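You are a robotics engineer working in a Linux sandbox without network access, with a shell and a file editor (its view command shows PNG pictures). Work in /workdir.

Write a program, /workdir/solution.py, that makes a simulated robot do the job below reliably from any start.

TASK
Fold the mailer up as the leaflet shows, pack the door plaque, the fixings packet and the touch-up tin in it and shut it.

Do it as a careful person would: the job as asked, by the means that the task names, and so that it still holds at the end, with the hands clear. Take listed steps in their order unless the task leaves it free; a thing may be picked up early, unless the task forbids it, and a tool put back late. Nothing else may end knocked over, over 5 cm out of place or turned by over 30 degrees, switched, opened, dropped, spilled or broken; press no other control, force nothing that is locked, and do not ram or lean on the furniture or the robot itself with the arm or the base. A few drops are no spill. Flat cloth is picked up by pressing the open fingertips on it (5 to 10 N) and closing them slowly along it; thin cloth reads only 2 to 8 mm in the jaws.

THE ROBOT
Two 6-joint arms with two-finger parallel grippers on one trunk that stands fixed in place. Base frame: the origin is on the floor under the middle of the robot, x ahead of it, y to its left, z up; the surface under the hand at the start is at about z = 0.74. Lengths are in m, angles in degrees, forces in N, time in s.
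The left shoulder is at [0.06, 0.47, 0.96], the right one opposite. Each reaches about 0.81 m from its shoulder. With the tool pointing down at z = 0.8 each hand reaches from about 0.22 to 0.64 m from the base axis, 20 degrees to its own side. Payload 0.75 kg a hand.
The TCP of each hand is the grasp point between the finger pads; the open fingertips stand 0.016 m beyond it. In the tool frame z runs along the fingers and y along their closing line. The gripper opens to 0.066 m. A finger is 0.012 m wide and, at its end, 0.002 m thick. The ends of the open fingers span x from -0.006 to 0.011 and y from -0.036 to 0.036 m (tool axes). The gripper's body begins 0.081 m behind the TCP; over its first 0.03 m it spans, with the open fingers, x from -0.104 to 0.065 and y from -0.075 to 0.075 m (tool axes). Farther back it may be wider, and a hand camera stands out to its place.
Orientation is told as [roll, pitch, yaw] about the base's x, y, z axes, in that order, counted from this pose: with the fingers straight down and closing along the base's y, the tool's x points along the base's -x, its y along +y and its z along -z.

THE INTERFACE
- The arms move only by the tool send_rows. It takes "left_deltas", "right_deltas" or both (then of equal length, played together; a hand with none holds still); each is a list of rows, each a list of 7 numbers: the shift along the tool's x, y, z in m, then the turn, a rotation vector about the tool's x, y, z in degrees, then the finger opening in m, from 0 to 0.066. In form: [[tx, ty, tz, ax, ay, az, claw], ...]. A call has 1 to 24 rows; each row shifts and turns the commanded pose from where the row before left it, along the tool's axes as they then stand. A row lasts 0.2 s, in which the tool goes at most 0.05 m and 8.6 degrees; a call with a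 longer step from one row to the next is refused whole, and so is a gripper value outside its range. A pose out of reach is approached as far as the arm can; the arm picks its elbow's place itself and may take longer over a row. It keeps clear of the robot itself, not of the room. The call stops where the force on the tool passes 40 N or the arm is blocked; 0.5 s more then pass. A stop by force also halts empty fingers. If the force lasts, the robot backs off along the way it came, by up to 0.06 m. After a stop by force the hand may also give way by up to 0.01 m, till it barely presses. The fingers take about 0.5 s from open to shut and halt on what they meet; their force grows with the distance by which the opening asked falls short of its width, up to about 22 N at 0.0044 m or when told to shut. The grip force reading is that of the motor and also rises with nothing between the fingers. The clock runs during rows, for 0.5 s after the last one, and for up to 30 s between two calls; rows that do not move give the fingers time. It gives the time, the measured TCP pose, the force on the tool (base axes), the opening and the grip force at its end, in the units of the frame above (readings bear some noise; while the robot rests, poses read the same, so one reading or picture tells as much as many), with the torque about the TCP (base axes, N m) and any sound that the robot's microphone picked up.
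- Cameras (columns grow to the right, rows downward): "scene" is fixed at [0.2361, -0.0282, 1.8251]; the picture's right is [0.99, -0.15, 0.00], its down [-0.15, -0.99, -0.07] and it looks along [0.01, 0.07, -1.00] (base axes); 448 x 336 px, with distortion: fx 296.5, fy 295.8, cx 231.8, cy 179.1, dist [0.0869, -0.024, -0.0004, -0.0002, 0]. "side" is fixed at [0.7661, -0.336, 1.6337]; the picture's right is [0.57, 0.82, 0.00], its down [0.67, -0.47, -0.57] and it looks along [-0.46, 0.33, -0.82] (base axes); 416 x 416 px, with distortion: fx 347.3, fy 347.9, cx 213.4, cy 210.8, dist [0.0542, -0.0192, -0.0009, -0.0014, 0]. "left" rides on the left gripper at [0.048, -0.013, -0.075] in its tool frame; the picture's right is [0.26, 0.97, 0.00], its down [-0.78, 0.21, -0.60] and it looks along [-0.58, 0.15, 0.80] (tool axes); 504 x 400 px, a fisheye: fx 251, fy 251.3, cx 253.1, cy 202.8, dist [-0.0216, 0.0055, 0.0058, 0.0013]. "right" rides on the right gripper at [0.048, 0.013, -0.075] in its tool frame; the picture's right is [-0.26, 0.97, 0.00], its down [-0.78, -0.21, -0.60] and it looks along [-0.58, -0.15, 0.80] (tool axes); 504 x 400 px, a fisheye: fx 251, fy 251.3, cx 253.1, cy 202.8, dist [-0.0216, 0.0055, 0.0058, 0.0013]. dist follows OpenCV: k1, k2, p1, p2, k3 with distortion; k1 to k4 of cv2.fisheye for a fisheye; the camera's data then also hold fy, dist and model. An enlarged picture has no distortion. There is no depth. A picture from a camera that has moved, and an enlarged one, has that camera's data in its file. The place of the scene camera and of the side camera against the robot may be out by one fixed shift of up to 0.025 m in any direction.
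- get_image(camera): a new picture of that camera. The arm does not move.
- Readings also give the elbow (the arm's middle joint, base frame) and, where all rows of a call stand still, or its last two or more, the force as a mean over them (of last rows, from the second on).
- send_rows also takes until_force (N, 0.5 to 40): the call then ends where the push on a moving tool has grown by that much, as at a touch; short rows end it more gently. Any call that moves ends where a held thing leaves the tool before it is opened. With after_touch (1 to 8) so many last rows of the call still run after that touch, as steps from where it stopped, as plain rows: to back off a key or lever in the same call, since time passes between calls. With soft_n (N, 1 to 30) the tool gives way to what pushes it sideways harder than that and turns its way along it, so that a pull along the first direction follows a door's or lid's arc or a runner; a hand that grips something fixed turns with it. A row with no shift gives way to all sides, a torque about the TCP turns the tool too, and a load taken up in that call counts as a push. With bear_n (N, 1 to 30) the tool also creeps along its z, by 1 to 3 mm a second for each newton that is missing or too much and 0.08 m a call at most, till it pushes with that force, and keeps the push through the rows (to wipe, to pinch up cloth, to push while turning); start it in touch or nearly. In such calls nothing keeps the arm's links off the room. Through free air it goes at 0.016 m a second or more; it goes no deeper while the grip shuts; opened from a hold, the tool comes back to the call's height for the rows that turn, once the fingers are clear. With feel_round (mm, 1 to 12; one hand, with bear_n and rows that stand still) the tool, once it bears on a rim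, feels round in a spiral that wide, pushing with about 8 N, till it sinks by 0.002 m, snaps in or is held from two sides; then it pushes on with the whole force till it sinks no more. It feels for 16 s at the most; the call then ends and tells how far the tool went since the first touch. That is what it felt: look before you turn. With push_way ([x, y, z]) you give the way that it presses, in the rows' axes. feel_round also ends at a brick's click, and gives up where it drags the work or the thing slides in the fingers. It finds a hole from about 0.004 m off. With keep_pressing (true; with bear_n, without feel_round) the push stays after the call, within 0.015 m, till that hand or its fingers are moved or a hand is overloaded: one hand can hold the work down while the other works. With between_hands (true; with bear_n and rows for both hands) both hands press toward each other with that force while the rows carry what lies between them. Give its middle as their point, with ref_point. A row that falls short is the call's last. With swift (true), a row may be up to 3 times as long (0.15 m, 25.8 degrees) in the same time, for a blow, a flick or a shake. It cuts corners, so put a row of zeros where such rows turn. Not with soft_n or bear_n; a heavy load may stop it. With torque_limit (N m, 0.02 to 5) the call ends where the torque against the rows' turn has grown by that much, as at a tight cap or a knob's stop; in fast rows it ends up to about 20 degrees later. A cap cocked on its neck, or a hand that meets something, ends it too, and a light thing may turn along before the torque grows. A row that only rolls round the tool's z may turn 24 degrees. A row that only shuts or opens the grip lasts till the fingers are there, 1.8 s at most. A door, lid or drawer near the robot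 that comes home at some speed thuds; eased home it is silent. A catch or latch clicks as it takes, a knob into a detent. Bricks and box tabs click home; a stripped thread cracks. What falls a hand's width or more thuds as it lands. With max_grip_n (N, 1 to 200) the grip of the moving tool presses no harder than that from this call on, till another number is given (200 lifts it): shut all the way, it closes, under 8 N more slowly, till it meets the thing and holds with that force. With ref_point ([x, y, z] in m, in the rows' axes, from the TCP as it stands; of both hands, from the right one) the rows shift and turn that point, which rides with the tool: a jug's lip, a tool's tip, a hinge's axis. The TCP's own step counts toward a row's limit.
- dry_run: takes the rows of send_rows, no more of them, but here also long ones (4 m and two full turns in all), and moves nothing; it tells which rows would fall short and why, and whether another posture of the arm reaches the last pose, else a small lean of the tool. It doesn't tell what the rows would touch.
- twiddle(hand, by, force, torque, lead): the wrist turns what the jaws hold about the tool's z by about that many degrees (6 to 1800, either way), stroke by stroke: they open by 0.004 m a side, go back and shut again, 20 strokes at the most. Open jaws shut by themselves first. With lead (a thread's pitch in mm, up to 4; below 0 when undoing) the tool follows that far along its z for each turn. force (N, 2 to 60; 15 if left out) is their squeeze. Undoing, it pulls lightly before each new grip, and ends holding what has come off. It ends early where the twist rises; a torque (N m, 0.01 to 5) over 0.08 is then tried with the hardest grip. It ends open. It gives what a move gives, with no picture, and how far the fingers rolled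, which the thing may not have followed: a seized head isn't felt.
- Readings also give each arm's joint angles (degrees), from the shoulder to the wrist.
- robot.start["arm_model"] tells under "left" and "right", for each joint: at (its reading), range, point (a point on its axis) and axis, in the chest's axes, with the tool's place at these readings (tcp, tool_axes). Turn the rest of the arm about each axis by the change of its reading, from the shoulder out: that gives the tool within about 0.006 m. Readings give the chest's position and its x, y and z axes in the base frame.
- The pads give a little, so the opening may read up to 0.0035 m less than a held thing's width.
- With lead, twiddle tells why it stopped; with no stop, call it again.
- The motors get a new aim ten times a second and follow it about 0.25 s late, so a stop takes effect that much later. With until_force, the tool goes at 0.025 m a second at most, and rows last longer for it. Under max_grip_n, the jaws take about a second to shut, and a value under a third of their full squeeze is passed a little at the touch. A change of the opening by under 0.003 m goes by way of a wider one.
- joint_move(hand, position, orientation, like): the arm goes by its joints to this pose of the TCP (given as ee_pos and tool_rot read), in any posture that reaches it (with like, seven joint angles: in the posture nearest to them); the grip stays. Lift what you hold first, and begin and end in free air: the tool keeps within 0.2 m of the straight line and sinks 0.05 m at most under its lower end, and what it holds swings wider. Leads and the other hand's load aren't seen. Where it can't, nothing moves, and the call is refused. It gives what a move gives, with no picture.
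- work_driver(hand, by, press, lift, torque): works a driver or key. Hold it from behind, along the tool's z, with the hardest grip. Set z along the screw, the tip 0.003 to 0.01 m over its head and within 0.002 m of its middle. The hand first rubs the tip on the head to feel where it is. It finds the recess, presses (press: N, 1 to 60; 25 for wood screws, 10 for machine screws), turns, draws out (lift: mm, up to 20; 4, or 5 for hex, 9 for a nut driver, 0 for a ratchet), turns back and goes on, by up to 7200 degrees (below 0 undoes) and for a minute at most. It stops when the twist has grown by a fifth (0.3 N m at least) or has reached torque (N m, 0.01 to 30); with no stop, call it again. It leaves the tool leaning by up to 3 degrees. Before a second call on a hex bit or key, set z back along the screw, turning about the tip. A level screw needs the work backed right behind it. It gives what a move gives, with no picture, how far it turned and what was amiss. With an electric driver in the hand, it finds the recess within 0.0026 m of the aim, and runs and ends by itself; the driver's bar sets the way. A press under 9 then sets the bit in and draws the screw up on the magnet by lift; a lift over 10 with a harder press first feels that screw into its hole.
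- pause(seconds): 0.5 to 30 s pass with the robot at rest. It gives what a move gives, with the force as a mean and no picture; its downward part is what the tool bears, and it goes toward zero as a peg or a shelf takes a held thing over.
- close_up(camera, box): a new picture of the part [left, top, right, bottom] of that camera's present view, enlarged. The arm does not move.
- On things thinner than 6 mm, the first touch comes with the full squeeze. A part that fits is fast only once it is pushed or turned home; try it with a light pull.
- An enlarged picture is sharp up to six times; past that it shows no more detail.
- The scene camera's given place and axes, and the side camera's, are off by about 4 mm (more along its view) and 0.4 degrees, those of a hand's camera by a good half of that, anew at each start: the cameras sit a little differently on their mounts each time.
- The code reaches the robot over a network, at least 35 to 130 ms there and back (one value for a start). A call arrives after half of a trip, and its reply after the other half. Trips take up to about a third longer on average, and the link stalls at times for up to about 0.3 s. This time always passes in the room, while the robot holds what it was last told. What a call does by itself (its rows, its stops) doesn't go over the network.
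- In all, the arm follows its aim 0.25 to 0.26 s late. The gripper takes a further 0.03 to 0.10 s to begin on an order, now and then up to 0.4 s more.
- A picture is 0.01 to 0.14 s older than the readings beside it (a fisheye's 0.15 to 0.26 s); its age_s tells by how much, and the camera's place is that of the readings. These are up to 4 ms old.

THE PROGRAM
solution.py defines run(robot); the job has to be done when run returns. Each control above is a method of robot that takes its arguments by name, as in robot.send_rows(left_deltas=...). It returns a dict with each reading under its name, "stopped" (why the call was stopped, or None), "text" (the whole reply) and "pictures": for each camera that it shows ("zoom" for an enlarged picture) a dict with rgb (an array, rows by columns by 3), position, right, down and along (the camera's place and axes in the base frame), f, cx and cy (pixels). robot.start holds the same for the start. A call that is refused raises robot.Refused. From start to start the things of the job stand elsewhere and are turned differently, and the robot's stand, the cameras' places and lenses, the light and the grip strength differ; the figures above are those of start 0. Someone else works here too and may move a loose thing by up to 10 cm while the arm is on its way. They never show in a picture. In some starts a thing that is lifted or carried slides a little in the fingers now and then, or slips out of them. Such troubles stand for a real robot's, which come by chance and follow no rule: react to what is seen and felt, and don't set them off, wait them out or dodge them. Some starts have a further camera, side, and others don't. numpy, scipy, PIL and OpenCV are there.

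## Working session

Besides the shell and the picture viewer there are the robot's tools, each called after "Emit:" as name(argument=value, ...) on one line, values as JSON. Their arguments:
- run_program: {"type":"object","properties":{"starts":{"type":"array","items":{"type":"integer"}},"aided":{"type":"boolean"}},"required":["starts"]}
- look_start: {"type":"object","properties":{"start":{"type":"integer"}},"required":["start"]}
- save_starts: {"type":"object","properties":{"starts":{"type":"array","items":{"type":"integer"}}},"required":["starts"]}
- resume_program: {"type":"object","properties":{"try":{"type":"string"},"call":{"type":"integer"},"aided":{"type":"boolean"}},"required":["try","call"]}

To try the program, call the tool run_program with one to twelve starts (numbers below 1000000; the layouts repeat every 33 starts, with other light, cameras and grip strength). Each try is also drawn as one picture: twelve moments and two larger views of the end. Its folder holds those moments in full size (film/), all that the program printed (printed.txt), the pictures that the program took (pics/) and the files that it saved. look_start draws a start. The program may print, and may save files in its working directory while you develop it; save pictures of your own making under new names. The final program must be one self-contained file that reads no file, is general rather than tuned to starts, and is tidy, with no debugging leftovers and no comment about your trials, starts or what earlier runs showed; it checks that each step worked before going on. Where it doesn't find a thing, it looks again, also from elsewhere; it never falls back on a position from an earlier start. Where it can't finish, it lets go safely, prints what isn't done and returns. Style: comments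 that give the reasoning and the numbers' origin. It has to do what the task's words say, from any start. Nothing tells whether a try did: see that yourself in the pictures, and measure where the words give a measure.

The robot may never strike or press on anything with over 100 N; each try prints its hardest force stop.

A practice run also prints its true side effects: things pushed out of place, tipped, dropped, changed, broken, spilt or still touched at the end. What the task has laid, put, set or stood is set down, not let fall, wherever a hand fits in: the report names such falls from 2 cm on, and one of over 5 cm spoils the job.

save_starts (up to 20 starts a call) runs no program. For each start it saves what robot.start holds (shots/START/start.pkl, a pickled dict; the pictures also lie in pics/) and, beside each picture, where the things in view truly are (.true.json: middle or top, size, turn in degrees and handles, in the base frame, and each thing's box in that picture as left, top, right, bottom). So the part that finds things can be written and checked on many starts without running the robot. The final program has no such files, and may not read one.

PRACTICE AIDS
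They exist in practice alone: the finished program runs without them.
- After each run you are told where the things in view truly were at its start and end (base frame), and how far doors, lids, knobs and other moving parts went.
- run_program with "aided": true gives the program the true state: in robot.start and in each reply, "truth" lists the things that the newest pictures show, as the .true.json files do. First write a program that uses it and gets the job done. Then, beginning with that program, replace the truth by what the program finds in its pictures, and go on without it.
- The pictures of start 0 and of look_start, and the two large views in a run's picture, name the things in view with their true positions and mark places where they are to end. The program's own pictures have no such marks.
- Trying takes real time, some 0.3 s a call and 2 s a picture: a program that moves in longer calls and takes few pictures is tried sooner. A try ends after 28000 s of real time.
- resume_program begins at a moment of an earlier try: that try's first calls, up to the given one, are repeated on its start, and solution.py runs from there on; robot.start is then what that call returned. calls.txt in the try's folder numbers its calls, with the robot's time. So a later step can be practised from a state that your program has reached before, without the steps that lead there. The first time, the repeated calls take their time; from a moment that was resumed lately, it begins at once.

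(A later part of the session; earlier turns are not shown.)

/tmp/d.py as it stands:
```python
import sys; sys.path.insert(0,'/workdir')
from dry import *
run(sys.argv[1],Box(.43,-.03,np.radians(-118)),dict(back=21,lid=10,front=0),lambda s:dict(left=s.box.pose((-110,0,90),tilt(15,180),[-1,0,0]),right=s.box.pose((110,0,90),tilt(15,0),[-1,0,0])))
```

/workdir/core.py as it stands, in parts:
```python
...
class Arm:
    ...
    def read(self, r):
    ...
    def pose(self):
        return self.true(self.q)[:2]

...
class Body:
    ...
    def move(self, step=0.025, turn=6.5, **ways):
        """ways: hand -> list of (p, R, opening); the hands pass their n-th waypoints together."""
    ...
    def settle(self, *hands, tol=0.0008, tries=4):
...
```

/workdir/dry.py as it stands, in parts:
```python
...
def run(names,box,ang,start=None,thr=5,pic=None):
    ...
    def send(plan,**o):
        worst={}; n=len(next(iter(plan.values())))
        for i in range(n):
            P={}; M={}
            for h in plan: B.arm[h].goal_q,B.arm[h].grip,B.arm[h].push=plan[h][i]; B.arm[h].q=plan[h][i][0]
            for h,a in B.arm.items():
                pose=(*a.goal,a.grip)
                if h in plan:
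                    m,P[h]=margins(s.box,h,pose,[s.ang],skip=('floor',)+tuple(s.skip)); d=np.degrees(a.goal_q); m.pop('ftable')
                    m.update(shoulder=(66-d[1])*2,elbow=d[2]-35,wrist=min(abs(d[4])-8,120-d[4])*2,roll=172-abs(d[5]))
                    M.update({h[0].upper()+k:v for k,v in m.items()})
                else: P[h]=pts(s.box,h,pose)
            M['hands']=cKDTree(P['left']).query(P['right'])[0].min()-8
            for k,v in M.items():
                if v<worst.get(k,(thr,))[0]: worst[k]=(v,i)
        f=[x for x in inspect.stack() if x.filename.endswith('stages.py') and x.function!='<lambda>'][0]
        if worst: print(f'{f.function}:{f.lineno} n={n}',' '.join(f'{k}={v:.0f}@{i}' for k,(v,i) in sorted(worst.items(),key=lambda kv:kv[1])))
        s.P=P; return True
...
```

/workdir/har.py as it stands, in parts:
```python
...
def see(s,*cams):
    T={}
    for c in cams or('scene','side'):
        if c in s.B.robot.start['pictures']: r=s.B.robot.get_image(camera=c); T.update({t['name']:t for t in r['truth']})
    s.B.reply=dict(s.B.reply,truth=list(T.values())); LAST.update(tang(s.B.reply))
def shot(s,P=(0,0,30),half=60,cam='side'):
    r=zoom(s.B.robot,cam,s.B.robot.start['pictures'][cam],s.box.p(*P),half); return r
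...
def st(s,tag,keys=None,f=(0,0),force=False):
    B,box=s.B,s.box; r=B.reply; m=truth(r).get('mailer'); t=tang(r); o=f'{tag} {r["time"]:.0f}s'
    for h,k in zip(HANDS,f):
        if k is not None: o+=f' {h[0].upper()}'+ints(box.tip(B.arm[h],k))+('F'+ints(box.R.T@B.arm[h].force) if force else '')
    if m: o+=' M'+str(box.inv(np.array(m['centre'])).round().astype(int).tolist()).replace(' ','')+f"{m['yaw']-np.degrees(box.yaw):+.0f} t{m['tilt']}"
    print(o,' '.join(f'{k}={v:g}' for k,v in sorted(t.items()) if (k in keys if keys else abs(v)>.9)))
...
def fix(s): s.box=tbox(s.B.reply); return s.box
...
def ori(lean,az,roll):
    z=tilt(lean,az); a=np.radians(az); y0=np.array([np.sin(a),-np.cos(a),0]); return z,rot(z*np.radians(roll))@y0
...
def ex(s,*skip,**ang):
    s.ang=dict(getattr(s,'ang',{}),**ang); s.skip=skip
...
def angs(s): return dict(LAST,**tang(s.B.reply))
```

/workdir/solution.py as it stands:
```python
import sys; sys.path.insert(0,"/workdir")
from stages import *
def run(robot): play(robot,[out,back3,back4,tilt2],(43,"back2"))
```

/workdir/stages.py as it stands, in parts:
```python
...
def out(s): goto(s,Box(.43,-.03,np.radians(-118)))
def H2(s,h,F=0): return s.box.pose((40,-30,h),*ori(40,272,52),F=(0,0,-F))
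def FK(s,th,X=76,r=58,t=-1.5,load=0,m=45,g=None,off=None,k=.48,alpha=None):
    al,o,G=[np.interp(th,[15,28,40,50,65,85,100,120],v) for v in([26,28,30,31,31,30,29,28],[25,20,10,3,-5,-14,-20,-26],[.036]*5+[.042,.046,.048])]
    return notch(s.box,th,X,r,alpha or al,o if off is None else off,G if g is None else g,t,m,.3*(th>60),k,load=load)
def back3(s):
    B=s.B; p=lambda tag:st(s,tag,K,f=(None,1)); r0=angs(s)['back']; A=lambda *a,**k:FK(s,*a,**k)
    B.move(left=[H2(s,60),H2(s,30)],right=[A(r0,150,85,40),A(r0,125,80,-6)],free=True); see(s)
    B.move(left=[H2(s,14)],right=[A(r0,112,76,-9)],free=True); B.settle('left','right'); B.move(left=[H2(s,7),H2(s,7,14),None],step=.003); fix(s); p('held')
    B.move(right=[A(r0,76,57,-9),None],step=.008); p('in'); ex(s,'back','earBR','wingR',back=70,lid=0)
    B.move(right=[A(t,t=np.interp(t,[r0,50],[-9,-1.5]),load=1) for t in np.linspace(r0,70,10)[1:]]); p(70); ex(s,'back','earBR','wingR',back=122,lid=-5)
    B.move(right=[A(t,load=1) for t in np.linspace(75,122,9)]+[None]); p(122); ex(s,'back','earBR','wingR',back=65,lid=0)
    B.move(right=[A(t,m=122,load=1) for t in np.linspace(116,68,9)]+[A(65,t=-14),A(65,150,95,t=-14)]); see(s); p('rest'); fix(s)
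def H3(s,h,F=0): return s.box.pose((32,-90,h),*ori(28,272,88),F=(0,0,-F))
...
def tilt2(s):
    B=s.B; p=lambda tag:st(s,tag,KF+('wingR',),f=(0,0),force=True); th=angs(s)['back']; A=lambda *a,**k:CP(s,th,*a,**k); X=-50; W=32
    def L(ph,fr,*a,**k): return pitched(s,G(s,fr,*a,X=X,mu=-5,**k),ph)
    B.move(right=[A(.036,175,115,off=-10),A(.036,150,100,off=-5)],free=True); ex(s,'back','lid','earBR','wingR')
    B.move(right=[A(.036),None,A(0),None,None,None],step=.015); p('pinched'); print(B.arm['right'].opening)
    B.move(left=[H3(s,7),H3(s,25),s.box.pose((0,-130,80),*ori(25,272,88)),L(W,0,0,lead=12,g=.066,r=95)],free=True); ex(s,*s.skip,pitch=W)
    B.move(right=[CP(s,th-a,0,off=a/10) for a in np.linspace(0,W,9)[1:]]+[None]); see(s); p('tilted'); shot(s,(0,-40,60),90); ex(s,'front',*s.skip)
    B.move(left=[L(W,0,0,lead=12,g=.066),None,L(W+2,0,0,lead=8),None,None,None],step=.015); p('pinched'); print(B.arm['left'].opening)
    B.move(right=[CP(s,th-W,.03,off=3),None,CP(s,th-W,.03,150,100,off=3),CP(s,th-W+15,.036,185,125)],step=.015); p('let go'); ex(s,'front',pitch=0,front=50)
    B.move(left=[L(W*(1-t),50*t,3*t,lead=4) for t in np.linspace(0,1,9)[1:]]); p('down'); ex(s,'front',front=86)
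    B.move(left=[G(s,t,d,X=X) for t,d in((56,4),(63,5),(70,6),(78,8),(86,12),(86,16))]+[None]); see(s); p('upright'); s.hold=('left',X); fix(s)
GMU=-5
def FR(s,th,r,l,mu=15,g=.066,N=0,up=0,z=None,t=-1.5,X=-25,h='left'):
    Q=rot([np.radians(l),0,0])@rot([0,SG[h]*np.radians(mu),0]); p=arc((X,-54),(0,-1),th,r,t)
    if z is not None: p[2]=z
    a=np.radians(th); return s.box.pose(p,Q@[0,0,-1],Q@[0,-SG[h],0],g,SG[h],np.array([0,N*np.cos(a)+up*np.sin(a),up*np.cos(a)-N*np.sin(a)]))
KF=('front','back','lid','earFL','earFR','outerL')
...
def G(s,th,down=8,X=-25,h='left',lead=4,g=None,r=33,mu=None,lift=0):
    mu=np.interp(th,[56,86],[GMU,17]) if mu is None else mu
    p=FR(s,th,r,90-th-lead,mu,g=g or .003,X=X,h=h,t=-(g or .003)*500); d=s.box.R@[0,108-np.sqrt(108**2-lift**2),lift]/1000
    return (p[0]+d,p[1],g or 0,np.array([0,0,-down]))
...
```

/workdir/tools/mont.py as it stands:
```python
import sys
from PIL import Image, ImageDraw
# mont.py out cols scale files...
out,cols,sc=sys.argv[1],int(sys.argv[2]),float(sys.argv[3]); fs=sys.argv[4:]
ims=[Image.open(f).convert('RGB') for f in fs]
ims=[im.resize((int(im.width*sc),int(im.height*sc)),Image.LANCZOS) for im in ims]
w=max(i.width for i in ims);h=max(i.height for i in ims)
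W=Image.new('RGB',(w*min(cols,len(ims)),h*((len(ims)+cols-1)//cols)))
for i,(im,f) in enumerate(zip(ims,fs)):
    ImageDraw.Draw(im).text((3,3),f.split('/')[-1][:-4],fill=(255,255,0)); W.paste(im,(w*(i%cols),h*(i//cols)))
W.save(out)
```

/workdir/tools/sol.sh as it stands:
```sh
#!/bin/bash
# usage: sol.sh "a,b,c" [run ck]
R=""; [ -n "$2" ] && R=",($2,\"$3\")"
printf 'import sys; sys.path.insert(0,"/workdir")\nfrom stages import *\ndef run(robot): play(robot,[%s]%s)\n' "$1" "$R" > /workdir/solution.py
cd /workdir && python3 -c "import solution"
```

View /workdir/view/a.png

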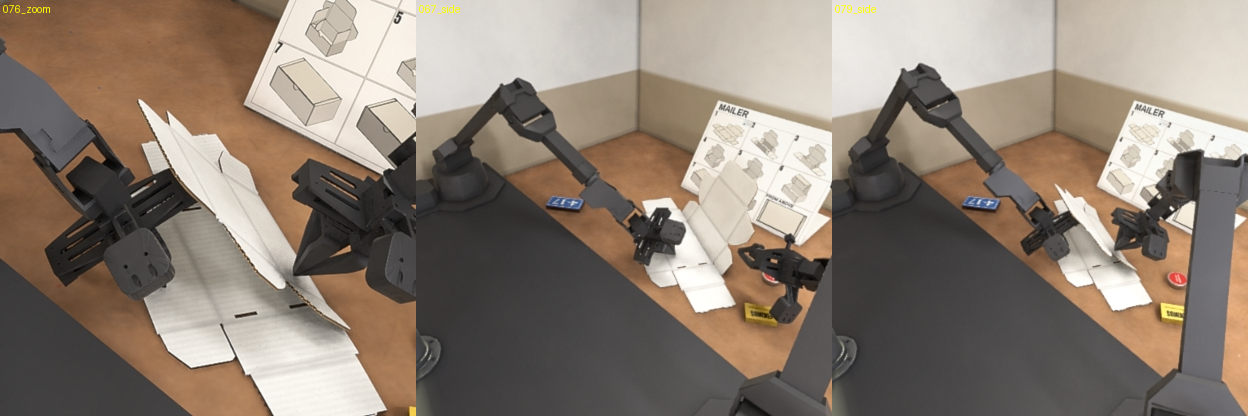

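```bash
cd /workdir; tail -22 runs/052_start27/printed.txt | cut -c1-220; python3 tools/mont.py view/a.png 3 1 $(ls runs/052_start27/pics/*zoom.png | tail -3)
```

```text
130 218s L[-88,-25,100] R[61,-53,34] M[4,1,1]-0 t0 back=62 earBL=89.3 earFL=93.5 front=91 innerL=4.5 outerL=89.5 topL=5.2
180 220s L[-55,-20,71] R[61,-53,34] M[4,2,1]-0 t0 back=62.1 earBL=96.1 earFL=93.5 front=91.1 innerL=21.4 outerL=89.9 topL=69.7
225 222s L[-58,-22,37] R[61,-53,34] M[4,2,1]-0 t0 back=62.4 earBL=88.4 earFL=93.5 front=91.1 innerL=84.9 outerL=88 topL=60.2
258 223s L[-70,-22,28] R[61,-53,34] M[4,2,1]-0 t0 back=62.4 earBL=89 earFL=91.5 front=91.1 innerL=108.3 outerL=89.2 topL=55.1
270 227s L[-77,-22,23] R[60,-53,34] M[4,2,2]-1 t0 back=63.1 earBL=89.9 earFL=89.5 front=91 innerL=117.5 outerL=90 topL=55.7
0.013
free 234s L[-159,-29,111] R[59,-53,34] M[2,1,1]-0 t0 back=63.7 earBL=66.4 earFL=89.5 front=90.7 innerL=67.3 outerL=49.6 topL=35.1
Traceback (most recent call last):
  File "solution.py", line 3, in run
    def run(robot): play(robot,[swap1,earFL,earBL,sideL],(50,"earBR"))
                    ~~~~^^^^^^^^^^^^^^^^^^^^^^^^^^^^^^^^^^^^^^^^^^^^^^
  File "/workdir/har.py", line 24, in play
    f(s); save(s,f.__name__)
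          ~~~~^^^^^^^^^^^^^^
  File "/workdir/har.py", line 15, in save
    pickle.dump((s,rb.n,rb.start),open(f'ck_{name}.pkl','wb')); B.robot=rb; B.reply=rp; print(f'== {name} call {rb.n}')
    ~~~~~~~~~~~^^^^^^^^^^^^^^^^^^^^^^^^^^^^^^^^^^^^^^^^^^^^^^^
AttributeError: Can't get local object 'side1.<locals>.C'
```

View /workdir/view/a.png

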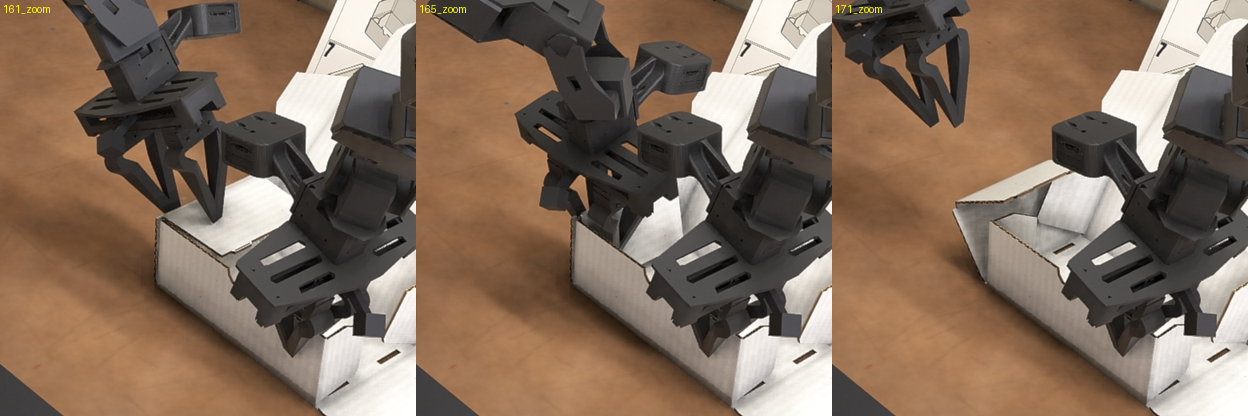

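```bash
cd /workdir; python3 - <<'E'
s=open('stages.py').read()
s=s.replace("np.interp(th,[15,28,40,50,65,85,100,120],v) for v in([26,28,30,31,31,30,29,28],[25,20,10,3,-5,-14,-20,-26],[.036]*5+[.042,.046,.048])","np.interp(th,[15,28,40,50,65,85,100,120,140],v) for v in([26,28,30,31,31,30,29,28,26],[25,20,10,3,-5,-14,-20,-26,-33],[.036]*5+[.042,.046,.044,.033])")
s=s.replace("""    B.move(right=[A(t,load=1) for t in np.linspace(75,122,9)]+[None]); p(122); ex(s,'back','earBR','wingR',back=65,lid=0)
    B.move(right=[A(t,m=122,load=1) for t in np.linspace(116,68,9)]+[A(65,t=-14),A(65,150,95,t=-14)]); see(s); p('rest'); fix(s)""",
"""    B.move(right=[A(t,load=1) for t in np.linspace(75,122,9)]); p(122); ex(s,'back','earBR','wingR',back=140,lid=-20)
    B.move(right=[A(t,load=1.1) for t in(127,132,137,141,143)]+[None]*12); p(143); shot(s,(0,-20,60),80); ex(s,'back','earBR','wingR',back=76,lid=0)
    B.move(right=[A(t,m=140,load=1) for t in np.linspace(135,80,10)]+[A(78,t=-16)]); see(s); p('rest'); fix(s)""")
s=s.replace("def H2(s,h,F=0): return s.box.pose((40,-30,h),*ori(40,272,52)","def H2(s,h,F=0): return s.box.pose((42,-40,h),*ori(42,272,55)")
s=s.replace("""    B.move(right=[A(.036,175,115,off=-10),A(.036,150,100,off=-5)],free=True); ex(s,'back','lid','earBR','wingR')
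""","    ex(s,'back','lid','earBR','wingR')\n").replace("B.move(left=[H3(s,7),H3(s,25),s.box.pose((0,-130,80),*ori(25,272,88))","B.move(left=[H2(s,7),H2(s,30),s.box.pose((0,-110,80),*ori(30,272,88))")
open('stages.py','w').write(s)
E
python3 /tmp/d.py back3,tilt2 2>&1 | cut -c1-250;  tools/sol.sh back3,tilt2 56 out
```

```text
back3:36 n=7 RwingR=0@2 RearBR=0@4 Rtable=1@5
back3:37 n=9 Rlid=0@1 Rtable=5@8
back3:39 n=17 hands=3@4
back3:40 n=12 Rtable=2@11 Rlid=4@9
0.0662
tilt2:66 n=9 Rtable=-4@7
0.0662
tilt2:68 n=12 Rtable=-4@0
```

Emit:
resume_program(try="056_start27", call=34, aided=true)

```text
start 27: the program ran to its end; ended at 118 s after 30 calls; force stops 0; side effects: mailer front is still touched; picture: runs/057_start27/film.png
truly, at the start (base frame, m): mailer middle [0.324, -0.002, 0.741], turned -87.0 degrees; door plaque middle [0.3, 0.336, 0.748], turned 127.0 degrees; mailer inside top [0.328, -0.002, 0.743], turned -87.0 degrees; fixings packet middle [0.381, -0.291, 0.748], turned 132.0 degrees; touch-up tin middle [0.486, -0.314, 0.748], turned -162.0 degrees; mailer left back ear middle [0.403, 0.116, 0.741], turned to 0.0 degrees (shut 90.0, open 0.0); mailer left lid wing middle [0.49, 0.112, 0.741], turned to 0.0 degrees (shut 90.0, open 0.0); mailer left outer wall middle [0.317, 0.124, 0.741], turned to -0.0 degrees (shut 90.0, open 0.0); mailer left wall top middle [0.316, 0.16, 0.741], turned to 0.0 degrees (shut 90.0, open 0.0); mailer back wall middle [0.41, 0.002, 0.741], turned to -0.0 degrees (shut 90.0, open 0.0); mailer left inner wall middle [0.314, 0.195, 0.741], turned to 0.0 degrees (shut 90.0, open 0.0); mailer lid middle [0.495, 0.006, 0.741], turned to -0.0 degrees (shut 90.0, open 0.0); mailer left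 front ear middle [0.233, 0.107, 0.741], turned to -0.0 degrees (shut 90.0, open 0.0); mailer tuck flap middle [0.576, 0.011, 0.741], turned to -0.0 degrees (shut 90.0, open 0.0); mailer front wall middle [0.238, -0.006, 0.741], turned to 0.0 degrees (shut 90.0, open 0.0); mailer right back ear middle [0.414, -0.111, 0.741], turned to 0.0 degrees (shut 90.0, open 0.0)
truly, at the end (base frame, m): mailer middle [0.45, -0.032, 0.741], turned -123.0 degrees; door plaque middle [0.3, 0.336, 0.748], turned 127.0 degrees; mailer inside top [0.453, -0.034, 0.743], turned -123.0 degrees; fixings packet middle [0.385, -0.306, 0.748], turned 129.0 degrees; touch-up tin middle [0.498, -0.272, 0.748], turned -160.0 degrees; mailer front wall middle [0.377, 0.015, 0.741], turned to 0.0 degrees (shut 90.0, open 0.0); mailer left front ear middle [0.44, 0.11, 0.742], turned to 0.1 degrees (shut 90.0, open 0.0); mailer right lid wing middle [0.488, -0.183, 0.842], turned to -1.5 degrees (shut 90.0, open 0.0); mailer left outer wall middle [0.518, 0.074, 0.742], turned to 0.5 degrees (shut 90.0, open 0.0); mailer right back ear middle [0.447, -0.166, 0.768], turned to -2.9 degrees (shut 90.0, open 0.0); mailer left wall top middle [0.538, 0.104, 0.742], turned to 0.3 degrees (shut 90.0, open 0.0); mailer right front ear middle [0.317, -0.081, 0.742], turned to 0.1 degrees (shut 90.0, open 0.0); mailer right inner wall middle [0.343, -0.197, 0.742], turned to -0.1 degrees (shut 90.0, open 0.0); mailer right wall top middle [0.362, -0.168, 0.742], turned to 0.7 degrees (shut 90.0, open 0.0); mailer back wall middle [0.509, -0.07, 0.77], turned to 60.3 degrees (shut 90.0, open 0.0); mailer left back ear middle [0.571, 0.025, 0.768], turned to -4.1 degrees (shut 90.0, open 0.0)
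truly, parts that move: mailer left back ear turns from 90 (shut) to 0 (open) degrees: 0 at the start, -4.1 to 0.1 on the way, -4.1 at the end; mailer left lid wing turns from 90 (shut) to 0 (open) degrees: 0 at the start, 0 to 0 on the way, 0 at the end; mailer left outer wall turns from 90 (shut) to 0 (open) degrees: -0 at the start, -0 to 0.8 on the way, 0.5 at the end; mailer left wall top turns from 90 (shut) to 0 (open) degrees: 0 at the start, 0 to 0.6 on the way, 0.3 at the end; mailer back wall turns from 90 (shut) to 0 (open) degrees: -0 at the start, -0 to 143.2 on the way, 60.3 at the end; mailer left inner wall turns from 90 (shut) to 0 (open) degrees: 0 at the start, -0.1 to 0 on the way, -0.1 at the end; mailer lid turns from 90 (shut) to 0 (open) degrees: -0 at the start, -21.5 to 9.1 on the way, -2 at the end; mailer left front ear turns from 90 (shut) to 0 (open) degrees: -0 at the start, -0 to 0.1 on the way, 0.1 at the end
held 82s R[111,128,22] M[0,0,1]+0 t0 back=20.7 earBR=0.1 front=0.2 lid=9.1 wingR=1.3
in 84s R[74,122,24] M[0,0,1]+0 t0 back=24.8 earBR=0.1 front=0.2 lid=9.1 wingR=3.3
70 88s R[75,71,57] M[0,0,2]+0 t0 back=72 earBR=1.3 front=1 lid=8 wingR=-1.3
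122 90s R[78,20,48] M[0,0,1]-1 t0 back=126.4 earBR=0.9 front=0.9 lid=4.8 wingR=-1.4
143 94s R[78,8,36] M[0,0,1]-1 t0 back=143.2 earBR=-18 front=0.9 lid=-21.5 wingR=-1.3
rest 98s R[74,77,53] M[0,0,1]-1 t0 back=76.7 earBR=-5.2 front=0.9 lid=-2.9 wingR=-1.1
== back3 call 52
pinched 100s L[44,-40,6]F[3,3,23] R[77,65,51]F[-6,6,-3] M[0,0,1]-0 t0 back=76.4 earFL=0.1 earFR=0.1 front=0.9 lid=-1 wingR=1.7
0.0018
tilted 106s L[-51,-112,108]F[4,7,-8] R[75,90,42]F[9,-11,22] M[-7,9,21]-3 t18 back=63.6 earFL=0.1 earFR=0.1 front=0.9 lid=-1.8 wingR=1.4
pinched 109s L[-50,-63,82]F[8,14,-8] R[76,98,43]F[7,-1,18] M[-7,20,17]-5 t14 back=61.2 earFL=0.1 earFR=0.1 front=0.8 lid=-2 outerL=0.8 wingR=1.4
0.0
let go 112s L[-50,-64,82]F[6,12,-9] R[186,116,107]F[-6,8,-8] M[-7,17,1]-4 t0 back=60.3 earFL=0.1 earFR=0.1 front=0.8 outerL=0.5 wingR=-1.5
down 114s L[-52,-76,22]F[-6,-12,7] R[186,116,107]F[-6,9,-8] M[-7,17,1]-4 t0 back=60.3 earFL=0.1 earFR=0.1 front=0.8 outerL=0.5 wingR=-1.5
upright 118s L[-59,-71,5]F[-1,-8,7] R[186,116,108]F[-5,7,-9] M[-7,17,1]-4 t0 back=60.3 earFL=0.1 earFR=0.1 front=0 outerL=0.5 wingR=-1.5
== tilt2 call 64
```

```bash
cd /workdir; python3 - <<'E'
s=open('stages.py').read()
a=s.index("def back3(s)"); b=s.index("def FR(s,th")
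s=s[:a]+'''def H3(s,h,F=0): return s.box.pose((-25,-88,h),*ori(33,285,90),F=(0,0,-F))
def lift0(s):
    B=s.B; p=lambda tag:st(s,tag,K,f=(None,1)); r0=angs(s)['back']; A=lambda *a,**k:FK(s,*a,**k); ex(s)
    B.move(left=[H3(s,60),H3(s,30)],right=[A(r0,150,85,40),A(r0,125,80,-6)],free=True); see(s)
    B.move(left=[H3(s,14)],right=[A(r0,112,76,-9)],free=True); B.settle('left','right'); B.move(left=[H3(s,7),H3(s,7,14),None],step=.003); fix(s); p('held')
    B.move(right=[A(r0,76,57,-9),None],step=.008); p('in'); ex(s,'back','earBR','wingR')
    def L(ph,t=-1.5):
        q=A(ph+28+ph/10,t=t,g=.036); a=np.radians(ph); return (q[0]+s.box.R@[0,.108*(np.cos(a)-1),.108*np.sin(a)],*q[1:3])
    B.move(right=[L(0,-4)]+[L(a) for a in range(5,41,5)]); p(40); ex(s,*s.skip,nose=85,front=85,back=36)
    B.move(right=[L(a) for a in range(45,86,5)]+[None]*8); p(85); shot(s,(0,-40,80),90); ex(s,*s.skip,nose=50,front=50,back=30)
    B.move(right=[L(a) for a in range(80,49,-5)]); p(50); ex(s,*s.skip,'front','floor')
    B.move(left=[H3(s,7),H3(s,30),s.box.pose((-25,-140,90),*ori(33,285,90))],step=.015); p('off'); ex(s,*s.skip[:3],nose=0,front=44)
    B.move(right=[L(a) for a in range(45,-1,-5)]+[L(0,-8)]); see(s); p('down'); fix(s)
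def back3(s):
    B=s.B; p=lambda tag:st(s,tag,K,f=(None,1)); r0=angs(s)['back']; A=lambda *a,**k:FK(s,*a,**k)
    B.move(left=[H2(s,100),H2(s,60),H2(s,30)],right=[A(r0,t=-9)],free=True); ex(s,*s.skip,front=33)
    B.move(left=[H2(s,14)],free=True); B.move(left=[H2(s,7),H2(s,7,14),None],step=.003); see(s); fix(s); p('held'); ex(s,'back','earBR','wingR',back=70,lid=0)
    B.move(right=[A(t,t=np.interp(t,[r0,50],[-9,-1.5]),load=1) for t in np.linspace(r0,70,10)[1:]]); p(70); ex(s,'back','earBR','wingR',back=122,lid=-5)
    B.move(right=[A(t,load=1) for t in np.linspace(75,122,9)]); p(122); ex(s,'back','earBR','wingR',back=140,lid=-20)
    B.move(right=[A(t,load=1.1) for t in(127,132,137,141,144,146)]+[None]*12); p(146); shot(s,(0,-20,60),80); ex(s,'back','earBR','wingR',back=76,lid=0)
    B.move(right=[A(t,m=140,load=1) for t in np.linspace(135,80,10)]+[A(78,t=-16,g=.04),A(78,160,105,t=-16,g=.04)])
    B.move(left=[H2(s,7),H2(s,40),s.box.pose((-20,-110,90),*ori(33,272,88))]); see(s); p('rest'); fix(s)
def grip0(s):
    B=s.B; h,X='left',-50; mv=lambda W,**k:B.move(**{h:W},**k); A=lambda *a,**k:G(s,*a,X=X,h=h,**k); th=angs(s)['front']; p=lambda tag:st(s,tag,KF,f=(0,0),force=True); ex(s)
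    def O(th,r,g,t=1.5,back=0):
        q=FR(s,th,r,34,GMU,g=.003,X=X,t=t-3); return (q[0]+q[1]@[0,(g-.003)/2,-back],q[1],g)
    mv([O(th,36,.032,7,.06),O(th,36,.032,7,.04)],free=True); ex(s,'front'); p('before')
    mv([O(th,36,.032,6),None],step=.012); p('round')
    mv([O(th,36,.018),O(th+6,35,.012),O(50,34,.008),O(55,33,.004),A(56,0,lead=0),None,None]); p('pinched'); print(B.arm[h].opening)
    mv([A(t,d) for t,d in((63,4),(70,6),(78,8),(86,12),(86,16))]+[None]); ex(s,'front',front=86); see(s); p('upright'); s.hold=(h,X); fix(s)
def carry(s,to):
    h,X=s.hold; b=s.box; W=[G(s,84,3,X=X,h=h)]; n=int(max(np.linalg.norm(to.o-b.o)/.01,abs(to.yaw-b.yaw)/.05))+1
    for t in np.arange(1,n+1)/n: s.box=Box(*(b.o+(to.o-b.o)*t)[:2],b.yaw+(to.yaw-b.yaw)*t); W.append(G(s,84,2,X=X,h=h))
    s.B.move(**{h:W+[G(s,86,16,X=X,h=h),None]}); see(s); st(s,'carried'); fix(s)
def turn1(s): carry(s,Box(.42,-.03,np.radians(-94)))
GMU=-5
'''+s[b:]
s=s.replace("def H2(s,h,F=0): return s.box.pose((42,-40,h),*ori(42,272,55)","def H2(s,h,F=0): return s.box.pose((42,-34,h),*ori(38,272,50)")
open('stages.py','w').write(s)
E
python3 /tmp/d.py lift0,back3,grip0,turn1 2>&1 | cut -c1-250;  tools/sol.sh lift0,back3,grip0,turn1 56 out
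```

```text
lift0:37 n=7 RwingR=0@2 RearBR=0@4 Rtable=1@5
lift0:42 n=7 Rlid=3@5
lift0:43 n=13 Lstand=4@11
back3:48 n=9 Lfront=3@2
back3:49 n=9 Rlid=0@0 Rtable=5@8
back3:51 n=18 hands=-7@4 Rlid=3@5
back3:52 n=16 hands=-5@0 Rtable=2@11 Rlid=4@9
back3:53 n=13 Lfront=3@0
0.0662
```

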